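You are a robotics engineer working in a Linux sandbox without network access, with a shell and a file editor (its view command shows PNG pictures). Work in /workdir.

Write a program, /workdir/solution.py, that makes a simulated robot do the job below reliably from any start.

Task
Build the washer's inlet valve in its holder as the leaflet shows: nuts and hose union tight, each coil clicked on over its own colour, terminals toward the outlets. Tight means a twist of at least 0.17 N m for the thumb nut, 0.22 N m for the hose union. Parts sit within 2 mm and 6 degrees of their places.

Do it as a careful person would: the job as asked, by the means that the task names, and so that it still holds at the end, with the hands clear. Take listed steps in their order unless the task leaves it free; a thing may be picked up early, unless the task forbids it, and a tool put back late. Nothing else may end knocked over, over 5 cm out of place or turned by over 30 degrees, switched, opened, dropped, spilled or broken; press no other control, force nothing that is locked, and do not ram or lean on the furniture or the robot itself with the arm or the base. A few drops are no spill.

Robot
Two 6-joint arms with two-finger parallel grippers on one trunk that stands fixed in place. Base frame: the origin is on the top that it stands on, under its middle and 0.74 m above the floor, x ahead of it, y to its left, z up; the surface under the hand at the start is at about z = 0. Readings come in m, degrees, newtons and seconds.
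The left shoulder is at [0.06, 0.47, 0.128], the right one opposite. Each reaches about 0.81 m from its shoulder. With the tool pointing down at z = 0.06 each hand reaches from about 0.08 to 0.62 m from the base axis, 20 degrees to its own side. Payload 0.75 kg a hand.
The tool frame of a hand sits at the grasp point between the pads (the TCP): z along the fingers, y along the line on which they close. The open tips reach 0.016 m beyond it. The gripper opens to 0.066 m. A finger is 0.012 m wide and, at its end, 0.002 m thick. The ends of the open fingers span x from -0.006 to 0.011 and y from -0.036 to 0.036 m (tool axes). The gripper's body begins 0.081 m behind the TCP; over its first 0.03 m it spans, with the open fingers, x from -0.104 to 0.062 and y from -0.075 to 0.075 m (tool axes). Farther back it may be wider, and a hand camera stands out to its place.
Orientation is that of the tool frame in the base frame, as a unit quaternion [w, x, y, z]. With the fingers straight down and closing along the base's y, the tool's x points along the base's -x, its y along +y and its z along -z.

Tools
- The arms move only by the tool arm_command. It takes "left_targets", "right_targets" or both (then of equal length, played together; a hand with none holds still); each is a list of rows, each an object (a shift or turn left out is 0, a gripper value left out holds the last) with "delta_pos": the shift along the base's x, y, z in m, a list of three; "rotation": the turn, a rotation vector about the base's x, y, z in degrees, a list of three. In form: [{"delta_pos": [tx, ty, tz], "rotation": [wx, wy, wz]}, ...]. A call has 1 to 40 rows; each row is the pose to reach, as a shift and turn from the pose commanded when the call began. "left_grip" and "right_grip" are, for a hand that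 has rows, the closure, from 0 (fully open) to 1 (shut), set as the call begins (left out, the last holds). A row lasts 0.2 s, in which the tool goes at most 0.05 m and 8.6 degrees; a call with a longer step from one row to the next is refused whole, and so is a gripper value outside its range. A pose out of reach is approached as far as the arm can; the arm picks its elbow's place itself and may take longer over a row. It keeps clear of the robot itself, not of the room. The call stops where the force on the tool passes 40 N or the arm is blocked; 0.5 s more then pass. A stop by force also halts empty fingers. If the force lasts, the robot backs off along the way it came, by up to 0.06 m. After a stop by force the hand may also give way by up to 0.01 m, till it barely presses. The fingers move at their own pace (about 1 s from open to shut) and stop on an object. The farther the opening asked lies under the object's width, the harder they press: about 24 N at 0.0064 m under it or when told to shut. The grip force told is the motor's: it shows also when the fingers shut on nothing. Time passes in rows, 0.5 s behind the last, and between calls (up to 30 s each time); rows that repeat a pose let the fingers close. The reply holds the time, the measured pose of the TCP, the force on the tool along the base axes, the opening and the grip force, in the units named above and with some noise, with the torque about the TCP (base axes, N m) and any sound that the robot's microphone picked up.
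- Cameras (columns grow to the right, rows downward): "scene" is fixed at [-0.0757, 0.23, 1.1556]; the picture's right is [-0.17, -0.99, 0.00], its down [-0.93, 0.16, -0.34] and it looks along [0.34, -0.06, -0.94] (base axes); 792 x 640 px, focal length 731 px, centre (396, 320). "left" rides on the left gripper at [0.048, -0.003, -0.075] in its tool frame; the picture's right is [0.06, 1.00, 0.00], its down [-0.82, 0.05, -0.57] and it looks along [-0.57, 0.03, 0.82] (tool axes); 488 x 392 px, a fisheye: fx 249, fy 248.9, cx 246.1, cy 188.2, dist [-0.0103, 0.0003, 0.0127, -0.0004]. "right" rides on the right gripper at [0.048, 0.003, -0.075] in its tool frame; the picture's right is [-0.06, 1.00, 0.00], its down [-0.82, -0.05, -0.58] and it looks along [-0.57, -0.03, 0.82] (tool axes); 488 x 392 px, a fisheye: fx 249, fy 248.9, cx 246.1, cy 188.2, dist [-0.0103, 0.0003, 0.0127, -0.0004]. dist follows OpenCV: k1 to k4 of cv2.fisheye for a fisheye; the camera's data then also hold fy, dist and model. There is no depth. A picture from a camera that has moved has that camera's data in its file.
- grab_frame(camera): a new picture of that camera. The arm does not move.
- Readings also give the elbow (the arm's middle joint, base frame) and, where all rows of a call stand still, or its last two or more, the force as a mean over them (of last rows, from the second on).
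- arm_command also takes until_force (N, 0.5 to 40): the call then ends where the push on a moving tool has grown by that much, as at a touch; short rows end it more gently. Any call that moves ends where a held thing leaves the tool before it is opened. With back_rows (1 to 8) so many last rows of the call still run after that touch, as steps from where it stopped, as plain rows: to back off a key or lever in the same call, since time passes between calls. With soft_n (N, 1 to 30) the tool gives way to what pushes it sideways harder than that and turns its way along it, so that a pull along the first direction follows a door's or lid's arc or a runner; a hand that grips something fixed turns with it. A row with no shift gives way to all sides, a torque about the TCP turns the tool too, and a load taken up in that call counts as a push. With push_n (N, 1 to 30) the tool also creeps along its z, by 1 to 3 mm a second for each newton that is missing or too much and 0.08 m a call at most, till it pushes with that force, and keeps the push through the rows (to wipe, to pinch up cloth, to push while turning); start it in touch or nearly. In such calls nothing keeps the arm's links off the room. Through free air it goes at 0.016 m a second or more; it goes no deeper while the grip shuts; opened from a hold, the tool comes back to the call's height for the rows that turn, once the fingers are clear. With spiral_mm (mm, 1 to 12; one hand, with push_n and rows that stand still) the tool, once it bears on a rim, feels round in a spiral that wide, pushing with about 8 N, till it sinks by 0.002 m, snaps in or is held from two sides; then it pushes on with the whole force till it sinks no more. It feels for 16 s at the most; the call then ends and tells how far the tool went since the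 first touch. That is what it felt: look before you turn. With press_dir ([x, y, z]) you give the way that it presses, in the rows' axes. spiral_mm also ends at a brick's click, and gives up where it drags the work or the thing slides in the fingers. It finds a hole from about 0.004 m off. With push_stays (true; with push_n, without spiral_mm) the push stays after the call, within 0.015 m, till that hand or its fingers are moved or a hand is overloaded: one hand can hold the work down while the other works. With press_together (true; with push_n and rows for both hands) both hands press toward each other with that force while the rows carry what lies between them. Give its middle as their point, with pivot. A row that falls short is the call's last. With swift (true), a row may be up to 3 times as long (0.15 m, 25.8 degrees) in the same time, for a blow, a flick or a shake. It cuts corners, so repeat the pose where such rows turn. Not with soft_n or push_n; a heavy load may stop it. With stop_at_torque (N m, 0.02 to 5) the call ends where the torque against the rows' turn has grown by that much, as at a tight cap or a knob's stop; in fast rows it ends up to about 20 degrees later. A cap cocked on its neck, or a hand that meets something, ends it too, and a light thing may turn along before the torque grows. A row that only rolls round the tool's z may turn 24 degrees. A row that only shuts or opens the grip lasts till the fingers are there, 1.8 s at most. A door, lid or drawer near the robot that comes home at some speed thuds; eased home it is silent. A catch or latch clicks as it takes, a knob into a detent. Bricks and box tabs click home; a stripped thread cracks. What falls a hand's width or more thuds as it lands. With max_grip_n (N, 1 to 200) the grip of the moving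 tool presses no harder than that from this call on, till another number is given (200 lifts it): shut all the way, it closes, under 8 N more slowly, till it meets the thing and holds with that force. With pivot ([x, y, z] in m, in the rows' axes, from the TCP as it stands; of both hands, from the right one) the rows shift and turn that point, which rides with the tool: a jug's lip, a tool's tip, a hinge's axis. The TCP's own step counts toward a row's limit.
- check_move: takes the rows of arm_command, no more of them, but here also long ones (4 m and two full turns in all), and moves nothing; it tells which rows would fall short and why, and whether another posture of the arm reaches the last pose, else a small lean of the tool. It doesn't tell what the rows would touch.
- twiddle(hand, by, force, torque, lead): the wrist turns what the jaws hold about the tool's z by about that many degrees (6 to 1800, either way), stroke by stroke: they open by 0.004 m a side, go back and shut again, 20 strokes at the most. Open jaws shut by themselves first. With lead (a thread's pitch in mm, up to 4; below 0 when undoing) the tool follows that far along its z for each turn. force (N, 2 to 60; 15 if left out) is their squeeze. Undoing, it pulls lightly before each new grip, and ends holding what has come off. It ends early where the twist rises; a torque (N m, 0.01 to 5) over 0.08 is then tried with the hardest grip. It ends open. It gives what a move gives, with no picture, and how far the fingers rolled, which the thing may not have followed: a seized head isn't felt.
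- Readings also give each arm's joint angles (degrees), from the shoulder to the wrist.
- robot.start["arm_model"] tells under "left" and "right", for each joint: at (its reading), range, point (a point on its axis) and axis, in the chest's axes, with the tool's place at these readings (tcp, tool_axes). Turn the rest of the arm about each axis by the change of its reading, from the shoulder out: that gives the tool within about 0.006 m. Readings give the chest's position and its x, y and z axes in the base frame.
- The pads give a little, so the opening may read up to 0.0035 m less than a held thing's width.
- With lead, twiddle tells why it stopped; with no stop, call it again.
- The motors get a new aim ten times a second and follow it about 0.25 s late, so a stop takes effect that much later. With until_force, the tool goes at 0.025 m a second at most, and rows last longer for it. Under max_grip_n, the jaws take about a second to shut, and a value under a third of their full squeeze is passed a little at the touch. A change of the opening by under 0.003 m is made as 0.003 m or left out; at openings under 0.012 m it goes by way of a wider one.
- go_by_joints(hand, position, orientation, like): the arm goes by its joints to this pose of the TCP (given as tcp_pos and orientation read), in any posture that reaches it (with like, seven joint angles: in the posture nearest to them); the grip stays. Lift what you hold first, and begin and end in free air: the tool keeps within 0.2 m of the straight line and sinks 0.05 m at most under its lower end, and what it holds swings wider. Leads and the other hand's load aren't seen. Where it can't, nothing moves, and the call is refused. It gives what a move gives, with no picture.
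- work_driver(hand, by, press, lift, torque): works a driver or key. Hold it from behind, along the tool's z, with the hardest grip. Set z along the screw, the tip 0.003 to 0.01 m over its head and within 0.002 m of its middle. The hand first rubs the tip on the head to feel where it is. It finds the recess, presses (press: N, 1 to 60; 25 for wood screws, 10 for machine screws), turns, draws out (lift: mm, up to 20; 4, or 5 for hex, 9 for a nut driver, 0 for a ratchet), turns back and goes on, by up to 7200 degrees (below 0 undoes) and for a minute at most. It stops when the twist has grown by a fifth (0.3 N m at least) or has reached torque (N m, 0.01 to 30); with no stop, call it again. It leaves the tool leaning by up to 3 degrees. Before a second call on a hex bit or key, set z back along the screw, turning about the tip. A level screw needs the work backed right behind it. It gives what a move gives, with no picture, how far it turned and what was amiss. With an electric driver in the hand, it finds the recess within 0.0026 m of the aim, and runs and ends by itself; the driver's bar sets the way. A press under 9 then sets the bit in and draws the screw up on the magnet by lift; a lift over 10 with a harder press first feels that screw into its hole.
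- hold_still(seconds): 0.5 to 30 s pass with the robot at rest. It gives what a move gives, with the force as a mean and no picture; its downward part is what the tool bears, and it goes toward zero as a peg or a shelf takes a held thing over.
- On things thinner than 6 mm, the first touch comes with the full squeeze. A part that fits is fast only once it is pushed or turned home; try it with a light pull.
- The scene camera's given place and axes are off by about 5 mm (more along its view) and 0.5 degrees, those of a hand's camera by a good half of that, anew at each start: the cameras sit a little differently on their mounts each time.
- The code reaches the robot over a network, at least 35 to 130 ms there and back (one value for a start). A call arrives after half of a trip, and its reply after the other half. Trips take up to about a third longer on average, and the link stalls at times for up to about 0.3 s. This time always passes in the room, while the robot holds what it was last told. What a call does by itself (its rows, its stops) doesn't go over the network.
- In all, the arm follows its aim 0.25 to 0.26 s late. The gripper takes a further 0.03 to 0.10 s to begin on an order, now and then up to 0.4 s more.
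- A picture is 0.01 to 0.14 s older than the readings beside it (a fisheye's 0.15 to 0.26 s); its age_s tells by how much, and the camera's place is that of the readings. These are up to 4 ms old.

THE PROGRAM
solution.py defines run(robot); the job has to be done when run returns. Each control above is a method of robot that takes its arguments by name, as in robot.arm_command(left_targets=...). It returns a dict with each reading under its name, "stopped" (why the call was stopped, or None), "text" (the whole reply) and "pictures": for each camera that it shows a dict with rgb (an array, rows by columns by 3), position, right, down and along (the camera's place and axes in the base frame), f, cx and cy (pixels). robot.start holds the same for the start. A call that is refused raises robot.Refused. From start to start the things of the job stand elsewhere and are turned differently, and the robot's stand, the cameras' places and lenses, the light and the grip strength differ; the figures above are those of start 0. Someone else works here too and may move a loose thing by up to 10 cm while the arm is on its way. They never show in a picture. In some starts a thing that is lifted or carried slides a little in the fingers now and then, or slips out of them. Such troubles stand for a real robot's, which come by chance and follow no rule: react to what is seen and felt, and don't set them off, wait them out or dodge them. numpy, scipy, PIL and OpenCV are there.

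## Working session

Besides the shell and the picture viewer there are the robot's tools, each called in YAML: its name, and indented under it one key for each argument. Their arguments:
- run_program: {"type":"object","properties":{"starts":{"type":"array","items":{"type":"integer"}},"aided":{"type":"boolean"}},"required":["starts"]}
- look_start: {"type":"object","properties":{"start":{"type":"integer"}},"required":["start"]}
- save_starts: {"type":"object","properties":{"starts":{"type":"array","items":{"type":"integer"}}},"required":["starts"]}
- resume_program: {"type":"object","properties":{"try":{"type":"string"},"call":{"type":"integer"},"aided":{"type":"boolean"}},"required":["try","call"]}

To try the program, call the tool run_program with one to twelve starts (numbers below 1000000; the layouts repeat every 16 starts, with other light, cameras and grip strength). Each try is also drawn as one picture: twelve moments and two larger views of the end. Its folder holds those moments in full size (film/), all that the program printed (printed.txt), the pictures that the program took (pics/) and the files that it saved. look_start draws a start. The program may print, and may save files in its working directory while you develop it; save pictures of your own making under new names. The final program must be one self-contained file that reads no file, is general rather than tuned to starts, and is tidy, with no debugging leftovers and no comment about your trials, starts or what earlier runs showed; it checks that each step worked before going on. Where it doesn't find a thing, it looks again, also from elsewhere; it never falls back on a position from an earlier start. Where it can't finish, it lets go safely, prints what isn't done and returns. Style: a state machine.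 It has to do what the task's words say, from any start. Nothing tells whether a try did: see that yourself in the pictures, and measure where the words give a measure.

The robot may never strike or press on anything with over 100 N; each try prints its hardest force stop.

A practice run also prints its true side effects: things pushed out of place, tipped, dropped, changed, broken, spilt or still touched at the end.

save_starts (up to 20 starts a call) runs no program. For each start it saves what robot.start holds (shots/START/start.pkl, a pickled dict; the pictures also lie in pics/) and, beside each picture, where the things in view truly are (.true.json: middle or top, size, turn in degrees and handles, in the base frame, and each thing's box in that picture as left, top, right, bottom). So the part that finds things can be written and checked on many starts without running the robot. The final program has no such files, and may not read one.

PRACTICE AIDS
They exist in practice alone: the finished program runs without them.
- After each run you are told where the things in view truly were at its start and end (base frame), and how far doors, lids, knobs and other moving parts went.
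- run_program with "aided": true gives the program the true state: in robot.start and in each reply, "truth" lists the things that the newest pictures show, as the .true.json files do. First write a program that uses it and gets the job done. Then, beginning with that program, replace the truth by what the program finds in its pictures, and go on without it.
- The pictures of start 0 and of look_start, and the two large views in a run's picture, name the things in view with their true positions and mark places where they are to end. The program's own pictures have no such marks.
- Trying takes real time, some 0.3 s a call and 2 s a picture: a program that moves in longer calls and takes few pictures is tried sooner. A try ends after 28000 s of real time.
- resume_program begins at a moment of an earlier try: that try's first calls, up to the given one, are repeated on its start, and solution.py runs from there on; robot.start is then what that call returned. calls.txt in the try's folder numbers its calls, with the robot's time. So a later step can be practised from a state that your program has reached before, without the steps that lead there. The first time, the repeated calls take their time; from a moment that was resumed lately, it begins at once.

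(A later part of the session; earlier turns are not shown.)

```bash
cd /workdir; cat src/d_arm.py
```

```text
# ---------------------------------------------------------------- arms

class Trouble(Exception):
    """A step did not work out."""


POINTING_DOWN = np.diag([-1.0, 1.0, -1.0])


def hand_axes(yaw, pitch=0.0):
    """Fingers down with the camera looking along the heading yaw; pitch swings the tips that way."""
    return turn(yaw * EZ) @ turn(-pitch * EY) @ POINTING_DOWN


def heading_and_lean(axes):
    swing = np.cross(-EZ, axes[:, 2])
    lean = swing / np.sinc(np.arccos(np.clip(-axes[2, 2], -1, 1)) / np.pi)
    return Pose(R=turn(-lean) @ axes @ POINTING_DOWN).yaw, lean


class Chain:
    """The kinematics of an arm's six moving joints."""

    def __init__(self, model, chest):
        self.used = [i for i, (low, high) in enumerate(model["range"]) if high > low]
        self.start = np.radians(model["at"])[self.used]
        self.limits = np.radians(model["range"])[self.used]
        self.points = chest(np.array(model["point"])[self.used])
        self.axes = unit(np.array(model["axis"], float)[self.used]) @ chest.R.T
        self.tool = chest @ Pose(model["tcp"], squared_up(np.array(model["tool_axes"]).T))
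        self.screw = np.sign(self.axes[5] @ self.tool.R[:, 2])      # the way in which the last joint drives a screw in
        self.points[5], self.axes[5] = self.tool.p, self.screw * self.tool.R[:, 2]

    def corrected(self, offsets, shift, lean):
        """The same arm with its joints reading low by offsets, and its foot shifted and leaning."""
        shoulder = Pose(self.points[1])
        foot = shoulder.moved(shift, lean) @ shoulder.inverse
        other = copy.copy(self)
        other.start, other.points = self.start - offsets, foot(self.points)
        other.axes, other.tool = self.axes @ foot.R.T, foot @ self.tool
        return other

    def links(self, joints):
        moved, points, axes = Pose(), [], []
        for point, axis, angle in zip(self.points, self.axes, joints - self.start):
            points.append(moved(point))
            axes.append(moved.R @ axis)
            rotation = turn(axis * angle)
            moved = moved @ Pose(point - rotation @ point, rotation)
        return moved @ self.tool, np.array(points), np.array(axes)

    def pose(self, joints):
        return self.links(joints)[0]

    def jacobian(self, joints, held=Pose()):
        tool, points, axes = self.links(joints)
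        pose = tool @ held
        return pose, np.vstack([np.cross(axes, pose.p - points).T, axes.T])

    def solve(self, goal, joints):
        """The joint angles near these that give a pose, or None."""
        for _ in range(25):
            pose, jacobian = self.jacobian(joints)
            way = pose.way_to(goal)
            if np.abs(way).max() < 1e-6:
                return joints
            step = np.linalg.solve(jacobian.T @ jacobian + 1e-7 * np.eye(6), jacobian.T @ way)
            joints = joints + step * min(1, 0.3 / np.abs(step).max())
        return None


class Arm:
    """One arm. Poses are true ones: the joints' offsets and friction are allowed for here."""

    BAND = np.array([0.22, 0.62, 0.36, 0.28, 0.33, 0.28]) * DEG     # lead at which friction lets a joint go
    SAG = np.array([[0, 1.85, 1.2, 2, 2, 0], [0, 1, 0, 0, 0, 0]]) * DEG     # per metre of the hand's and elbow's lever
    LEVERS = np.array([0.65, 0.65, 0.5, 0.2, 0.2, 0])       # the farthest that the TCP gets from each axis
    WIDEST = 0.066
    GIRTH = 0.088       # how near the hand may come to the axis of its own shoulder
    ELBOW = np.array([20, 165]) * DEG
    WRIST_BEND = 10 * DEG       # the least: a straight wrist cannot follow every turn

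    def __init__(self, robot, side):
        start = robot.start
        self.robot, self.side = robot, side
        chest = Pose(start["chest position"], np.array(start["chest axes"]).T)
        self.chain = self.told = Chain(start["arm_model"][side], chest)
        self.shoulder = self.told.points[1]
        self.wrist = self.told.tool.inverse(self.told.points[4]) * EZ       # in the tool's frame
        straight = np.r_[self.told.start[:2], self.ELBOW[0], self.told.start[3:]]
        self.stretch = np.linalg.norm(self.told.pose(straight)(self.wrist) - self.shoulder)
        self.clicked = False
        self.read(start)
        self.mount = self.told_mount = self.pose.inverse @ camera_pose(start["pictures"][side])
        self.resync()
        self.commanded.R = POINTING_DOWN

    def read(self, reply):
        """Takes the joint angles that agree best with all of the readings."""
        joints = np.radians(reply[self.side + "_joint angles"])[self.chain.used]
        w, x, y, z = reply[self.side + "_orientation"]
        told = Pose(reply[self.side + "_tcp_pos"], Rotation.from_quat([x, y, z, w]).as_matrix())
        pose, jacobian = self.told.jacobian(joints)
        weights = np.repeat([1 / (0.06 * MM), 1 / (0.06 * DEG)], 3)
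        system = np.vstack([jacobian * weights[:, None], np.eye(6) / (0.035 * DEG)])
        self.joints = joints + np.linalg.lstsq(system, np.r_[pose.way_to(told) * weights, np.zeros(6)], rcond=None)[0]
        self.opening, self.squeeze, self.force, self.torque = (
            reply[self.side + name] for name in ("_opening", "_grasp_force", "_wrist_force", "_torque"))
        self.clicked |= bool(re.search("heard:.*(snap|click)", reply["text"]))
        self.reply = reply

    def resync(self):
        """Takes the commanded pose to be the one that holds the arm where it is."""
        self.extra = np.zeros(6)            # what the joints need hereabouts besides their sag
        self.note_aim(self.resting(self.joints))

    def note_aim(self, aim):
        self.aim, self.commanded = aim, self.told.pose(aim)

    def resting(self, joints):
        """The aim at which the arm rests at these readings, with no load on its friction."""
        tool, points, axes = self.told.links(joints)
        hand, elbow = ((np.cross(weight - points, EZ) * axes).sum(1) for weight in (tool(-0.1 * EZ), points[2]))
        return joints + hand * self.SAG[0] + elbow * self.SAG[1] + np.clip(self.extra, -1.6 * DEG, 1.6 * DEG)

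    @property
    def pose(self):
        return self.chain.pose(self.joints)

    def azimuth(self, point):
        return np.arctan2(point[1] - self.shoulder[1], point[0] - self.shoulder[0])

    def radius(self, point):
        return np.hypot(*(point[:2] - self.shoulder[:2]))

    def view(self):
        """A picture of the hand's camera, taken once the arm has come to rest."""
        self.wait()
        return View(self.robot.grab_frame(camera=self.side)["pictures"][self.side], self)

    def side_view(self):
        """A picture with the hand rolled by about a quarter turn."""
        angle = self.chain.screw * self.aim[5]
        aims = self.rolled(angle - np.copysign(80 * DEG, angle), 20 * DEG)
        self.send(aims[:max(self.clear_rows(aims), 0)])
        return self.view()

    def grip(self, opening):
        """Brings the fingers to an opening, or onto what lies between them."""
        self.send([self.aim] * 2, opening)

    def relax(self, opening=None):
        """Stops pushing, and only then opens."""
        self.send(list(np.linspace(self.aim, self.resting(self.joints), 4)[1:]))
        if opening:
            self.grip(opening)

    def wait(self, seconds=0.5):
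        self.read(self.robot.hold_still(seconds=seconds))

    def rows(self, aims):
        ways = [self.commanded.way_to(self.told.pose(aim)) for aim in aims]
        return [{"delta_pos": way[:3].tolist(), "rotation": np.degrees(way[3:]).tolist()} for way in ways]

    def send(self, aims, opening=None, **options):
        """Plays these joint aims as rows; tells whether they ran to their end."""
        for first in range(0, len(aims), 40):
            batch = aims[first:first + 40]
            options[self.side + "_targets"] = self.rows(batch)
            if opening is not None:
                options[self.side + "_grip"] = float(np.clip(1 - opening / self.WIDEST, 0, 1))
            self.read(self.robot.arm_command(**options))
            self.note_aim(batch[-1])
            if self.reply["stopped"] or "out of reach" in self.reply["text"]:
                self.resync()
                if "left the tool" in str(self.reply["stopped"]):
                    raise Trouble("it slipped out of the fingers")
                return False
        return True

    def polar(self, pose):
        heading, lean = heading_and_lean(pose.R)
        azimuth = self.azimuth(pose.p)
        return np.r_[self.radius(pose.p), azimuth, pose.p[2], wrapped(heading - azimuth), turn(-azimuth * EZ) @ lean]

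    def unpolar(self, values):
        radius, azimuth, z, heading = values[:4]
        swing = turn(azimuth * EZ)
        place = np.r_[(self.shoulder + radius * swing[:, 0])[:2], z]
        return Pose(place, swing @ turn(values[4:]) @ hand_axes(heading))

    def plan(self, goals, pace):
        """Joint readings, one a row, on a way through these poses."""
        path = [self.joints]
        for goal in goals:
            path += self.arc(path[-1], goal, pace) or self.swing(path[-1], goal, pace)
            path += path[-1:] * (goal is not goals[-1])     # a pause keeps the arm from cutting the corner
        return np.array(path[1:])

    def arc(self, joints, goal, pace):
        """The way round the shoulder to a pose, or None where the arm cannot follow it."""
        a, b, path = self.polar(self.chain.pose(joints)), self.polar(goal), []
        length = np.linalg.norm([b[0] - a[0], max(a[0], b[0]) * (b[1] - a[1]), b[2] - a[2]])
        angle = abs(b[1] - a[1] + b[3] - a[3]) + np.linalg.norm(b[4:] - a[4:]) + 0.5 * abs(b[1] - a[1])
        count = int(max(length / pace, angle / (6.5 * DEG))) + 1
        for share in np.arange(1, count + 1) / count:
            before, joints = joints, self.chain.solve(self.unpolar(a + share * (b - a)), joints)
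            if joints is None or not self.allows(joints, DEG) or np.abs(joints - before).max() > 20 * DEG:
                return None
            path.append(joints)
        return path

    def swing(self, joints, goal, pace):
        """The way to a pose with each joint turning evenly."""
        end = self.posture(goal, DEG)
        if end is None:
            raise Trouble("a pose is out of the %s arm's reach" % self.side)
        say("SWING", np.degrees(joints).round().tolist(), np.degrees(end).round().tolist())  # DEV
        change = np.abs(end - joints)
        count = int(max(change @ self.LEVERS / pace, change.sum() / (6.5 * DEG))) + 1
        return list(np.linspace(joints, end, count + 1)[1:])

    def posture(self, pose, margin=6 * DEG):
        """The joint readings at a pose, or None where it is out of reach."""
        joints = self.chain.start
        if np.linalg.norm(pose(self.wrist) - self.shoulder) > self.stretch:
            return None
        a, b = self.polar(self.chain.pose(joints)), self.polar(pose)
        for share in (0.5, 1):
            joints = self.chain.solve(self.unpolar(a + share * (b - a)), joints)
            if joints is None:
                return None
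        return joints if self.allows(joints, margin) else None

    def way_up(self, pose, height):
        """Poses from this one up to a height: straight up as far as the arm reaches, then toward an easier posture."""
        if pose.p[2] > height:
            return []
        place, way = self.polar(pose), []
        for z in np.linspace(place[2], height, 7)[1:]:
            below, place = place, np.r_[place[:2], z, place[3:]]
            for step in range(30):
                pose = self.unpolar(place)
                if self.posture(pose, 3 * DEG) is not None:
                    break
                place[0] += 3 * MM * np.sign(0.38 - self.radius(pose(self.wrist)))
                place[3:] *= 1 if 3 * MM * step < z - below[2] else 0.97
            if place[0] != below[0] and not way:
                way.append(below)
        return [self.unpolar(values) for values in way + [place]]

    def allows(self, joints, margin):
        low, high = self.chain.limits.T.copy()
        (low[2], high[2]), low[4] = self.ELBOW, self.WRIST_BEND
        return bool(((joints > low + margin) & (joints < high - margin)).all())

    def clear_rows(self, aims):
        """Asks the robot how many of these aims the arm can follow without meeting the robot itself."""
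        answer = self.robot.check_move(**{self.side + "_targets": self.rows(aims)})
        short = re.search(r"fall short: rows? (\d+)", answer["text"])
        return int(short[1]) - 2 if short else len(aims)

    def move(self, *goals, pace=0.035, opening=None, free=True):
        """Goes through these poses. free tells that nothing is touched, so that the arm can learn from its miss."""
        if not goals:
            return
        path = self.plan(goals, pace)
        before = path[-2] if len(path) > 1 else self.joints
        path = np.vstack([path[:-1], before + np.outer([0.6, 0.88, 1], path[-1] - before)])
        recent = path - np.vstack([np.tile(self.joints, (4, 1)), path])[:len(path)]
        way = np.clip(recent / (0.15 * DEG), -1, 1)
        self.extra *= np.exp(-np.linalg.norm((path[-1] - self.joints)[:5]) / (25 * DEG))
        aims = [self.resting(joints) + lead for joints, lead in zip(path, way * self.BAND)]
        if not self.send(aims + [aims[-1], self.resting(path[-1])], opening):
            raise Trouble("the %s arm was stopped: %s" % (self.side, self.reply["stopped"] or "out of reach"))
        if free:
            short = (path[-1] - self.joints) * (np.abs(way[-1]) > 0.9)
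            self.extra += 0.6 * short
            self.note_aim(self.aim - 0.2 * short)

    def rolled(self, to, pace):
        """Aims that turn the last joint alone to an angle, which counts the way that drives a screw in."""
        goal = np.r_[self.aim[:5], self.chain.screw * to]
        return list(np.linspace(self.aim, goal, int(abs(goal[5] - self.aim[5]) / pace) + 2)[1:])

    def roll_range(self):
        """The angles between which the open hand can roll where it is."""
        self.send(self.rolled(0, 22 * DEG))
        ends = []
        for end in (-160 * DEG, 160 * DEG):
            aims = [self.aim] + self.rolled(end, 10 * DEG)
            ends.append(self.chain.screw * aims[max(self.clear_rows(aims[1:]), 0)][5])
        return ends

    def twist(self, to, pace, torque):
        """Rolls toward an angle; tells whether it met that torque on the way."""
        if self.send(self.rolled(to, pace), stop_at_torque=torque):
            return False
        if "torque" not in str(self.reply["stopped"]):
            raise Trouble("the %s hand was stopped: %s" % (self.side, self.reply["stopped"]))
        return True

    def nudge(self, change):
        """Shifts some joints by a little, while friction keeps the others where they are."""
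        before, way = self.joints, np.sign(change)
        rest = self.resting(before + change)
        self.send([rest + way * self.BAND / 2] * 2 + [rest])
        short = way * (before + change - self.joints)
        stuck = way * (self.joints - before) < 0.025 * DEG
        self.extra += way * np.where(stuck, np.maximum(0.5 * short, 0) + 0.07 * DEG, 0.5 * short)

    def dip(self, depth):
        """Lowers the hand by the shoulder alone, so that the other joints keep their places; it presses but lightly."""
        goal = self.joints - depth / self.chain.jacobian(self.joints)[1][2, 1] * np.eye(6)[1]
        way = np.sign(goal - self.joints)
        for more in (0.1 * DEG, 0.55 * DEG):
            short = way @ (goal - self.joints)
            if short > 0.2 * DEG:
                peak = self.resting(goal) + way * (self.BAND + more)
                self.send([peak - way * short * share for share in (0.6, 0.3, 0, 0)] + [peak - way * self.BAND])

    def height_over(self, goal, held=Pose()):
        return (self.pose @ held).p[2] - goal.p[2]

    def lower(self, goal, held=Pose()):
        """Feeds the frame held down toward a goal till it is there or bears on something; tells how far above it it is."""
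        while self.height_over(goal, held) > -0.5 * MM:
            before = self.height_over(goal, held)
            self.move(goal.raised(max(before - 7 * MM, -2 * MM)) @ held.inverse, pace=0.004, free=False)
            if before - self.height_over(goal, held) < 2 * MM:
                self.dip(3 * MM)
                if before - self.height_over(goal, held) < 2 * MM:
                    break
        say("down", goal.way_to(self.pose @ held), self.force)  # DEV
        return self.height_over(goal, held)

    def bear_down(self, depth):
        """Aims the shoulder so far past its friction that the hand presses lightly, and follows down by that depth."""
        change = -depth / self.chain.jacobian(self.joints)[1][2, 1]
        shoulder = self.resting(self.joints)[1] + change + np.sign(change) * self.BAND[1]
        self.send([np.r_[self.aim[0], shoulder, self.aim[2:]]])

    def push(self, force):
        """Presses the tool down where it is, harder and harder, till something clicks or it bears that force."""
        pose = self.pose
        for lead in np.arange(4 * MM, 2 * MM * force, 3 * MM):
            joints = self.chain.solve(pose.raised(-lead), self.joints)
            if self.clicked or self.force[2] > force or joints is None or not self.send([self.resting(joints)] * 2):
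                break
        self.relax()

    def settle(self, goal, held=Pose(), side=0.6 * MM, height=1.0 * MM, yaw=1.0 * DEG, above=0.0):
        """Nudges till the frame held (in the tool's) lies about that near the goal, or else that far above it, on the
        arc along which the shoulder alone will lower it there."""
        scale = np.diag(1 / np.array([side, side, height, 0.9 * DEG, 0.9 * DEG, yaw]))
        for attempt in range(18):
            pose, jacobian = self.chain.jacobian(self.joints, held)
            arc = jacobian[:, 1] / jacobian[2, 1] * (above > 0)
            scale[:2, 2] = -arc[:2] / side
            error = scale @ (pose.way_to(goal) + above * arc)
            self.tries = attempt  # DEV
            if max(np.hypot(*error[:2]), abs(error[2]), np.hypot(*error[3:5]), abs(error[5])) < 1 + attempt / 20:
                break
            self.nudge(fewest_joints(scale @ jacobian, error))


def fewest_joints(jacobian, error):
    """A small joint change that brings a scaled error well under one, moving as few joints as it can."""
    def best(chosen):
        part = jacobian[:, chosen]
        change = np.zeros(6)
        change[chosen] = np.linalg.solve(part.T @ part + np.eye(len(chosen)) / (2 * DEG) ** 2, part.T @ error)
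        return np.linalg.norm(error - jacobian @ change), change

    chosen = list(range(6))
    while len(chosen) > 1:
        fewer = min(([j for j in chosen if j != drop] for drop in chosen), key=lambda rest: best(rest)[0])
        if best(fewer)[0] > 0.75:
            break
        chosen = fewer
    return best(chosen)[1]
```

```bash
cd /workdir; cat src/f_kinds.py src/g_see.py
```

```text
# ---------------------------------------------------------------- the things of the job

class Kind:
    """A kind of thing: its shape, spots (mm) that show its colour, and the turns (degrees) by which it may fall over."""

    def __init__(self, name, shape, spots, period=0, step=1.5, falls=()):
        self.name, self.shape, self.spots = name, shape, np.array(spots, float) * MM
        self.period = period * DEG          # the turn after which it looks the same; 0 if round
        self.step, self.scale = step * MM, np.ones(3)
        self.corners = np.vstack([piece.corners for piece in shape])
        self.core = np.vstack([piece.core for piece in shape])      # points within its walls
        self.radius, self.height = np.hypot(*self.corners[:, :2].T).max(), self.corners[:, 2].max()
        self.stances = [Pose()] + [self.grounded(self.centred(turn(fall * DEG))) for fall in falls]

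    def centred(self, axes, place=np.zeros(3)):
        """Its pose when it is turned so and has its middle at that place."""
        return Pose(place - axes[:, 2] * self.height / 2, axes)

    def flipped(self, pose):
        """That pose with top and bottom changing places."""
        return pose @ Pose(self.height * EZ, turn(np.pi * EY))

    def grounded(self, pose):
        """That pose, brought up or down till it touches the table."""
        return pose.raised(-pose(self.corners)[:, 2].min())

    def squashed(self, share):
        """The same kind, pressed together along its y to this share of its width."""
        other = copy.copy(self)
        other.scale = np.array([1, share, 1])
        return other

    def edges(self, eye):
        """Points on the edges that it shows to the eye, and the edges' directions there."""
        eye = eye / self.scale
        points, ways = joined(piece.edges(eye, self.step) for piece in self.shape)
        shown = ~hidden(self.shape, eye, points)
        return points[shown] * self.scale, unit(ways[shown] * self.scale)

    def alike(self, pose):
        """The poses in which it looks as in this one."""
        return [pose @ upright(0, 0, 0, yaw) for yaw in np.arange(0, 359 * DEG, self.period or 15 * DEG)]


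def spots_round(radius, z):
    return [(radius * np.cos(a), radius * np.sin(a), z) for a in np.arange(8) * np.pi / 4]


BORES = (-40, 0, 40)
STUDS = (-80, 80)
INLET = 62
FLANGE = 15.3       # the top of the strainer's, on which the seal lies

HOLDER = Kind("holder", [Box((-118, 118), (-73, 73), (0, 11.8)), Box((-20, 20), (-71, -61), (11.8, 22))]
              + [Ring(3, 12, x, y) for x in (-100, 100) for y in (-60, 60)]
              + [Box((s * 97.7, s * 108), (-45, 15), (11.8, 24.8), rims=(1,)) for s in (-1, 1)]
              + [Box((s * 64, s * 94.7), (-15 + t * 21.5, -15 + t * 30), (11.8, 24.8), rims=(1,))
                 for s in (-1, 1) for t in (-1, 1)],
              [(x, y, 12) for x in (-40, 0, 40) for y in (-30, 0, 30, 55)], 360, 4)
BODY = Kind("body", [Box((-94, 94), (-18, 18), (0, 23.8), 2), Box((-16, 16), (18, 77.7), (0, 17), 2),
                     Rod(13, (17, 45.1), 0, INLET, rims=(1,)), Ring(9.3, 45.1, 0, INLET)]
            + [piece for x in BORES for piece in (
                Ring(12.1, 23.8, x), Rod(6.6, (-25.5, -18), x, 8.5, rims=(0,), along_y=True),
                Rod(5.6, (-40, -25.5), x, 8.5, rims=(0,), along_y=True))]
            + [piece for x in STUDS for piece in (
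                Box((x - 12, x + 12), (-12, 12), (23.8, 27.8), rims=(1,)), Rod(3, (27.8, 47.3), x, rims=(1,)))],
            [(x, y, 24) for x in (-60, -20, 20, 60) for y in (-12, 12)], 360, 2.5)
DIAPHRAGM = Kind("diaphragm", [Rod(11.5, (0, 3)), Rod(6, (3, 15.7), rims=(1,)), Ring(4, 15.7)],
                 spots_round(9.5, 3), falls=(113 * EY, 180 * EY))
RACK = Kind("rack", [Box((-85, 85), (-20, 20), (0, 14))], [(x, 13, 14) for x in (-45, 0, 45)], 180, 4)
STAND = Kind("stand", [Box((s * 54, s * 66), (-24.5, 24.5), (0, 14)) for s in (-1, 1)], [], 180, 4)
PLUNGER = Kind("plunger", [Rod(3.5, (0.6, 29.4)), Ring(2.8, 0), Ring(2.8, 30)], [(0, 0, 30)], step=0.6, falls=(90 * EY,))
TUBE = Kind("guide tube", [Rod(11.5, (0, 4.5), rims=(0,)), Rod(15, (4.5, 8.4)), Rod(8.65, (8.4, 41), rims=(1,))],
            spots_round(4, 42), falls=(101 * EY, 180 * EY))
PLATE = Kind("clamp plate", [Box((-92.5, 92.5), (-16, 16), (0, 3.8), 5)] + [Ring(10.2, 3.8, x) for x in BORES]
             + [Ring(4.2, 3.8, x) for x in STUDS], [(x, y, 4) for x in (-60, -20, 20, 60) for y in (-9, 9)], 180, 2.5)
NUT = Kind("thumb nut", [Rod(6.9, (0, 3.4), rims=(0,)), Rod(10.9, (3.4, 13.8)), Ring(3, 13.8), Ring(3.6, 0)],
           spots_round(7, 14), falls=(90 * EY, 180 * EY))
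STRAINER = Kind("strainer", [Rod(8.6, (0, 13), rims=(0,)), Rod(12, (13, FLANGE)), Rod(6, (FLANGE, 27), rims=(1,)),
                             Ring(3.6, 27)], spots_round(9.5, FLANGE), falls=(75 * EY, 117 * EY, 180 * EY))
SEAL = Kind("seal", [Rod(11, (0, 0.9), rims=(), sides=False), Rod(11.9, (0.9, 4.8)), Ring(6.9, 4.8)], spots_round(9.5, 5))
UNION = Kind("hose union", [Rod(17.5, (0, 19)), Rod(8.5, (19, 42.3), rims=(1,)), Ring(6.6, 42.3), Ring(13.5, 0)],
             spots_round(14, 19), falls=(90 * EY, 111 * EY, 180 * EY))
COIL = Kind("coil", [Box((-15.1, 15.1), (-15.1, 15.1), (0, 26.1), 4), Ring(9.1, 26.1), Ring(9.1, 0),
                     Box((-8.9, 8.9), (-22.8, -15), (4, 17.8))]
            + [Box((s * 1.7, s * 7), (-19.5, -18.6), (17.8, 25), rims=(1,)) for s in (-1, 1)],
            spots_round(12, 26), 360, falls=(90 * EY, -90 * EY, 180 * EY, 90 * EX, -90 * EX))


class Thing:
    def __init__(self, kind, pose, support=1.0):
        self.kind, self.pose, self.support = kind, pose, support

    def hides(self, eye, points):
        inward = self.pose.inverse
        return hidden(self.kind.shape, inward(eye), inward(points))

    def distance(self, points):
        points = self.pose.inverse(points)
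        return np.min([piece.distance(points) for piece in self.kind.shape], 0)

    def gap(self, points):
        """As distance, but the points in its holes count as just clear of it."""
        distance, inside = self.distance(points), self.pose.inverse(points)
        for ring in self.kind.shape:
            if isinstance(ring, Ring):
                distance[(np.hypot(*(inside - ring.centre)[:, :2].T) < ring.radius + 1 * MM) & (distance < 0)] = 0
        return distance

    def neighbours(self, things):
        return [other for other in things if other is not self
                and np.linalg.norm(other.pose.p - self.pose.p) < other.kind.radius + self.kind.radius + 0.05]

    @property
    def top(self):
        return self.pose(self.kind.corners)[:, 2].max()

    @property
    def bottom(self):
        return self.pose(self.kind.corners)[:, 2].min()

    @property
    def middle(self):
        return self.pose(self.kind.height / 2 * EZ)

    @property
    def fallen(self):
        return self.pose.tilt > 30 * DEG


# ---------------------------------------------------------------- finding things by their edges

def in_sight(view, points, blockers=()):
    """The points' pixels, and which of them nothing is known to hide."""
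    pixels = view.pixels(points)
    shown = sample(view.clear, pixels[None])[0] > 0.99
    for thing in blockers:
        shown &= ~thing.hides(view.pose.p, points)
    return pixels, shown


def nearest_edges(view, pixels, normals, reach):
    """How many pixels along each normal the likeliest edge lies, and how sure an edge it is (0 to 1)."""
    steps = np.arange(-reach - 1.5, reach + 1.51, 0.5)
    lines = pixels[:, None] + steps[:, None] * normals[:, None]
    along = normals[:, None, ::-1] * (1, -1)
    profile = sum(sample(view.image, lines + k * along, cv2.INTER_CUBIC) for k in (-1, 0, 1)) / 3
    slope = np.linalg.norm(profile[:, 2:] - profile[:, :-2], axis=2)
    before, at, after = slope[:, :-2], slope[:, 1:-1], slope[:, 2:]
    merit = np.sqrt(at) * (at >= before) * (at > after) * np.exp(-0.85 * (steps[2:-2] / reach) ** 2)
    best = np.arange(len(pixels)), merit.argmax(1)
    contrast = at[best] * (merit[best] > 0) / (profile[:, 2:-2].mean(2)[best] + 60)
    offsets = steps[2:-2][best[1]] + 0.5 * np.clip(peak_offset(before[best], at[best], after[best]), -1, 1)
    return offsets, np.clip(contrast / 0.14, 0, 1) ** 2


FLAT = np.array([10 * MM, 10 * MM, 0.2 * MM, 0.1 * DEG, 0.1 * DEG, 10 * DEG])
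LOOSE = np.repeat([5 * MM, 10 * DEG], 3)


def fit(kind, pose, views, spread=FLAT, reaches=(4, 3, 2, 1.5, 1.5), blockers=(), axes=np.eye(3)):
    """The thing near this pose whose edges lie best on those in the views; spread (along axes) holds it back."""
    both = np.kron(np.eye(2), axes)
    stiffness, guess, support = both @ np.diag(spread ** -2.0) @ both.T, pose, 0.0
    if not kind.period:
        stiffness[3:, 3:] += np.outer(pose.R[:, 2], pose.R[:, 2]) / (0.1 * DEG) ** 2
    for reach in reaches:
        normal, pull, found, sought = stiffness.copy(), stiffness @ pose.way_to(guess), 0.0, 0
        for view in views:
            points, ways = kind.edges(pose.inverse(view.pose.p))
            points, ways = pose(points), ways @ pose.R.T
            pixels, shown = in_sight(view, points, blockers)
            if shown.sum() < 6:
                continue
            points, ways, pixels = points[shown], ways[shown], pixels[shown]
            slopes = np.stack([view.pixels(points + 1e-5 * axis) - pixels for axis in np.eye(3)], 1) / 1e-5
            along = np.einsum("nk,nkc->nc", ways, slopes)
            normals = unit(along[:, ::-1] * (1, -1) + 1e-9)
            offsets, sure = nearest_edges(view, pixels, normals, reach)
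            shift = np.einsum("nkc,nc->nk", slopes, normals)
            jacobian = np.hstack([shift, np.cross(points - pose.p, shift)])
            share = np.minimum(np.linalg.norm(along, axis=1) * kind.step / 3, 1)
            weights = share * sure / (1 + (offsets / (0.3 * reach + 0.2)) ** 2) ** 2
            normal += jacobian.T @ (jacobian * weights[:, None])
            pull += jacobian.T @ (weights * offsets)
            found, sought = found + (share * sure * np.exp(-offsets ** 2)).sum(), sought + share.sum()
        way = np.linalg.solve(normal, pull)
        pose, support = pose.moved(way[:3], way[3:]), found / (sought + 5)
    return Thing(kind, pose, support)


def best_fit(kind, poses, views, spread=FLAT, **options):
    """The best of the fits that begin at each of these poses."""
    return max((fit(kind, pose, views, spread, **options) for pose in poses), key=lambda thing: thing.support)


def fit_around(kind, pose, views, blockers):
    """The best fit within some millimetres of a pose."""
    starts = [pose.moved((x * MM, y * MM, 0)) for x, y in product((-5, -2.5, 0, 2.5, 5), repeat=2)]
    rough = best_fit(kind, starts, views, reaches=(3, 2), blockers=blockers)
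    return fit(kind, rough.pose, views, reaches=(2, 1.5, 1.5), blockers=blockers)


def blind_to(things, view):
    """The same view with the edges of these things left out."""
    blind = copy.copy(view)
    blind.clear = view.clear.copy()
    for thing in things:
        points, ways = thing.kind.edges(thing.pose.inverse(view.pose.p))
        ends = np.stack([view.pixels(thing.pose(points + s * thing.kind.step * ways)) for s in (-0.6, 0.6)], 1)
        shown = in_sight(view, thing.pose(points), thing.neighbours(things))[1]
        cv2.polylines(blind.clear, ends[shown].round().astype(np.int32), False, 0, 2)
    return blind


def colours_at(view, points, blockers):
    """The colours of those points that are in sight."""
    pixels, shown = in_sight(view, points, blockers)
    return sample(view.image, pixels[None])[0][shown]


def colour_of(thing, views, spots=None, blockers=()):
    """The usual colour at a thing's spots (all over it, if it is fallen), in shares of the table's."""
    points = thing.pose(np.array(spots) * MM if spots else thing.kind.core if thing.fallen else thing.kind.spots)
    colours = np.vstack([colours_at(view, points, blockers) / view.arm.table_colour for view in views])
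    return np.median(colours, 0) if len(colours) else np.ones(3)


class EdgeMaps:
    """Level edges on which the views agree, as maps of a part of the table, one for each height asked for."""

    CELL, LAYER = 1.25 * MM, 4 * MM
    NEAR = 0.24         # how far from a camera's foot its picture is used

    def __init__(self, views, low, high):
        self.views, self.low, self.high, self.maps = views, low, high, {}
        self.size = np.ceil((high - low) / self.CELL).astype(int)

    def at(self, height):
        """Edges as complex numbers whose angle is twice that of their normals."""
        level = round(height / MM)
        if level not in self.maps:
            total, weight = np.zeros(self.size, np.complex64), np.full(self.size, 1e-3, np.float32)
            for view in self.views:
                middle = (view.pose.p[:2] + 0.05 * view.pose.R[:2, 2] - self.low) / self.CELL
                first, last = (np.clip(middle + s * self.NEAR / self.CELL, 0, self.size).astype(int) for s in (-1, 1))
                if (last - first).min() < 8:
                    continue
                x, y = np.meshgrid(*(self.low[k] + self.CELL * np.arange(first[k], last[k]) for k in (0, 1)), indexing="ij")
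                points = np.stack([x, y, 0 * x + level * MM], -1)
                pixels = view.pixels(points)
                shade = np.log(sample(view.image, pixels) + 25)
                gx, gy = (cv2.Sobel(shade, -1, k, 1 - k, scale=1 / 8) for k in (0, 1))
                edges = ((gx + 1j * gy) ** 2).sum(2) / ((gx * gx + gy * gy).sum(2) + 0.07 ** 2)
                drop, squared = view.pose.p[2] - level * MM, ((points - view.pose.p) ** 2).sum(2)
                trust = sample(view.clear, pixels) * (0.15 * drop / np.maximum(squared, 0.15 * drop)) ** 2
                window = np.s_[first[0]:last[0], first[1]:last[1]]
                total[window] += trust * edges
                weight[window] += trust
            self.maps[level] = total / (weight + 0.05)
        return self.maps[level]

    def candidates(self, kind, stance, count):
        """The likeliest poses of a kind of thing that rests as in this one, each with its score."""
        pooled = 2 if kind.radius > 50 * MM else 1
        cell = pooled * self.CELL
        points, ways = kind.edges(stance.inverse(EZ))
        points, ways = stance(points), ways @ stance.R.T
        reach = np.hypot(*points[:, :2].T).max()
        half, levels, layers = int(reach / cell) + 2, np.round(points[:, 2] / self.LAYER), []
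        for level in np.unique(levels):
            chosen = (levels == level) & (np.abs(ways[:, 2]) < 0.6)
            if chosen.sum() > 2:
                edges = self.at(points[chosen, 2].mean())
                parts = [cv2.blur(part.copy(), (2 * pooled - 1,) * 2)[::pooled, ::pooled].copy() for part in (edges.real, edges.imag)]
                layers.append((points[chosen, :2] @ (1, 1j), ways[chosen, :2] @ (1j, -1), parts))
        best, best_yaw = np.zeros((2,) + layers[0][2][0].shape, np.float32)
        period = 2 * np.pi if np.sin(stance.tilt) > 0.1 else kind.period
        for yaw in np.arange(0, period or 1e-9, min(2 * cell / reach, 10 * DEG)):
            score = 0
            for places, normals, parts in layers:
                places, pattern = places * np.exp(1j * yaw) / cell, np.zeros((2 * half + 1,) * 2, np.complex64)
                cells = tuple(np.round(part).astype(int) + half for part in (places.real, places.imag))
                np.add.at(pattern, cells, (normals * np.exp(1j * yaw)) ** 2)
                score += sum(cv2.filter2D(edges, -1, part.copy(), borderType=cv2.BORDER_CONSTANT)
                             for edges, part in zip(parts, (pattern.real, pattern.imag)))
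            best_yaw[score > best] = yaw
            best = np.maximum(best, score)
        found, total = [], sum(len(layer[0]) for layer in layers)
        for _ in range(count):
            i, j = np.unravel_index(best.argmax(), best.shape)
            found.append((best[i, j] / total, upright(*(self.low + cell * np.array([i, j])), 0, best_yaw[i, j]) @ stance))
            cv2.circle(best, (int(j), int(i)), int(12 * MM / cell), -1, -1)
        return found


def best_views(kind, pose, views, count=6):
    """The views that show a thing there largest and most fully."""
    def merit(view):
        return in_sight(view, pose(kind.corners))[1].mean() ** 2 / np.linalg.norm(view.pose.p - pose.p) ** 2

    return sorted(views, key=merit, reverse=True)[:count]
```

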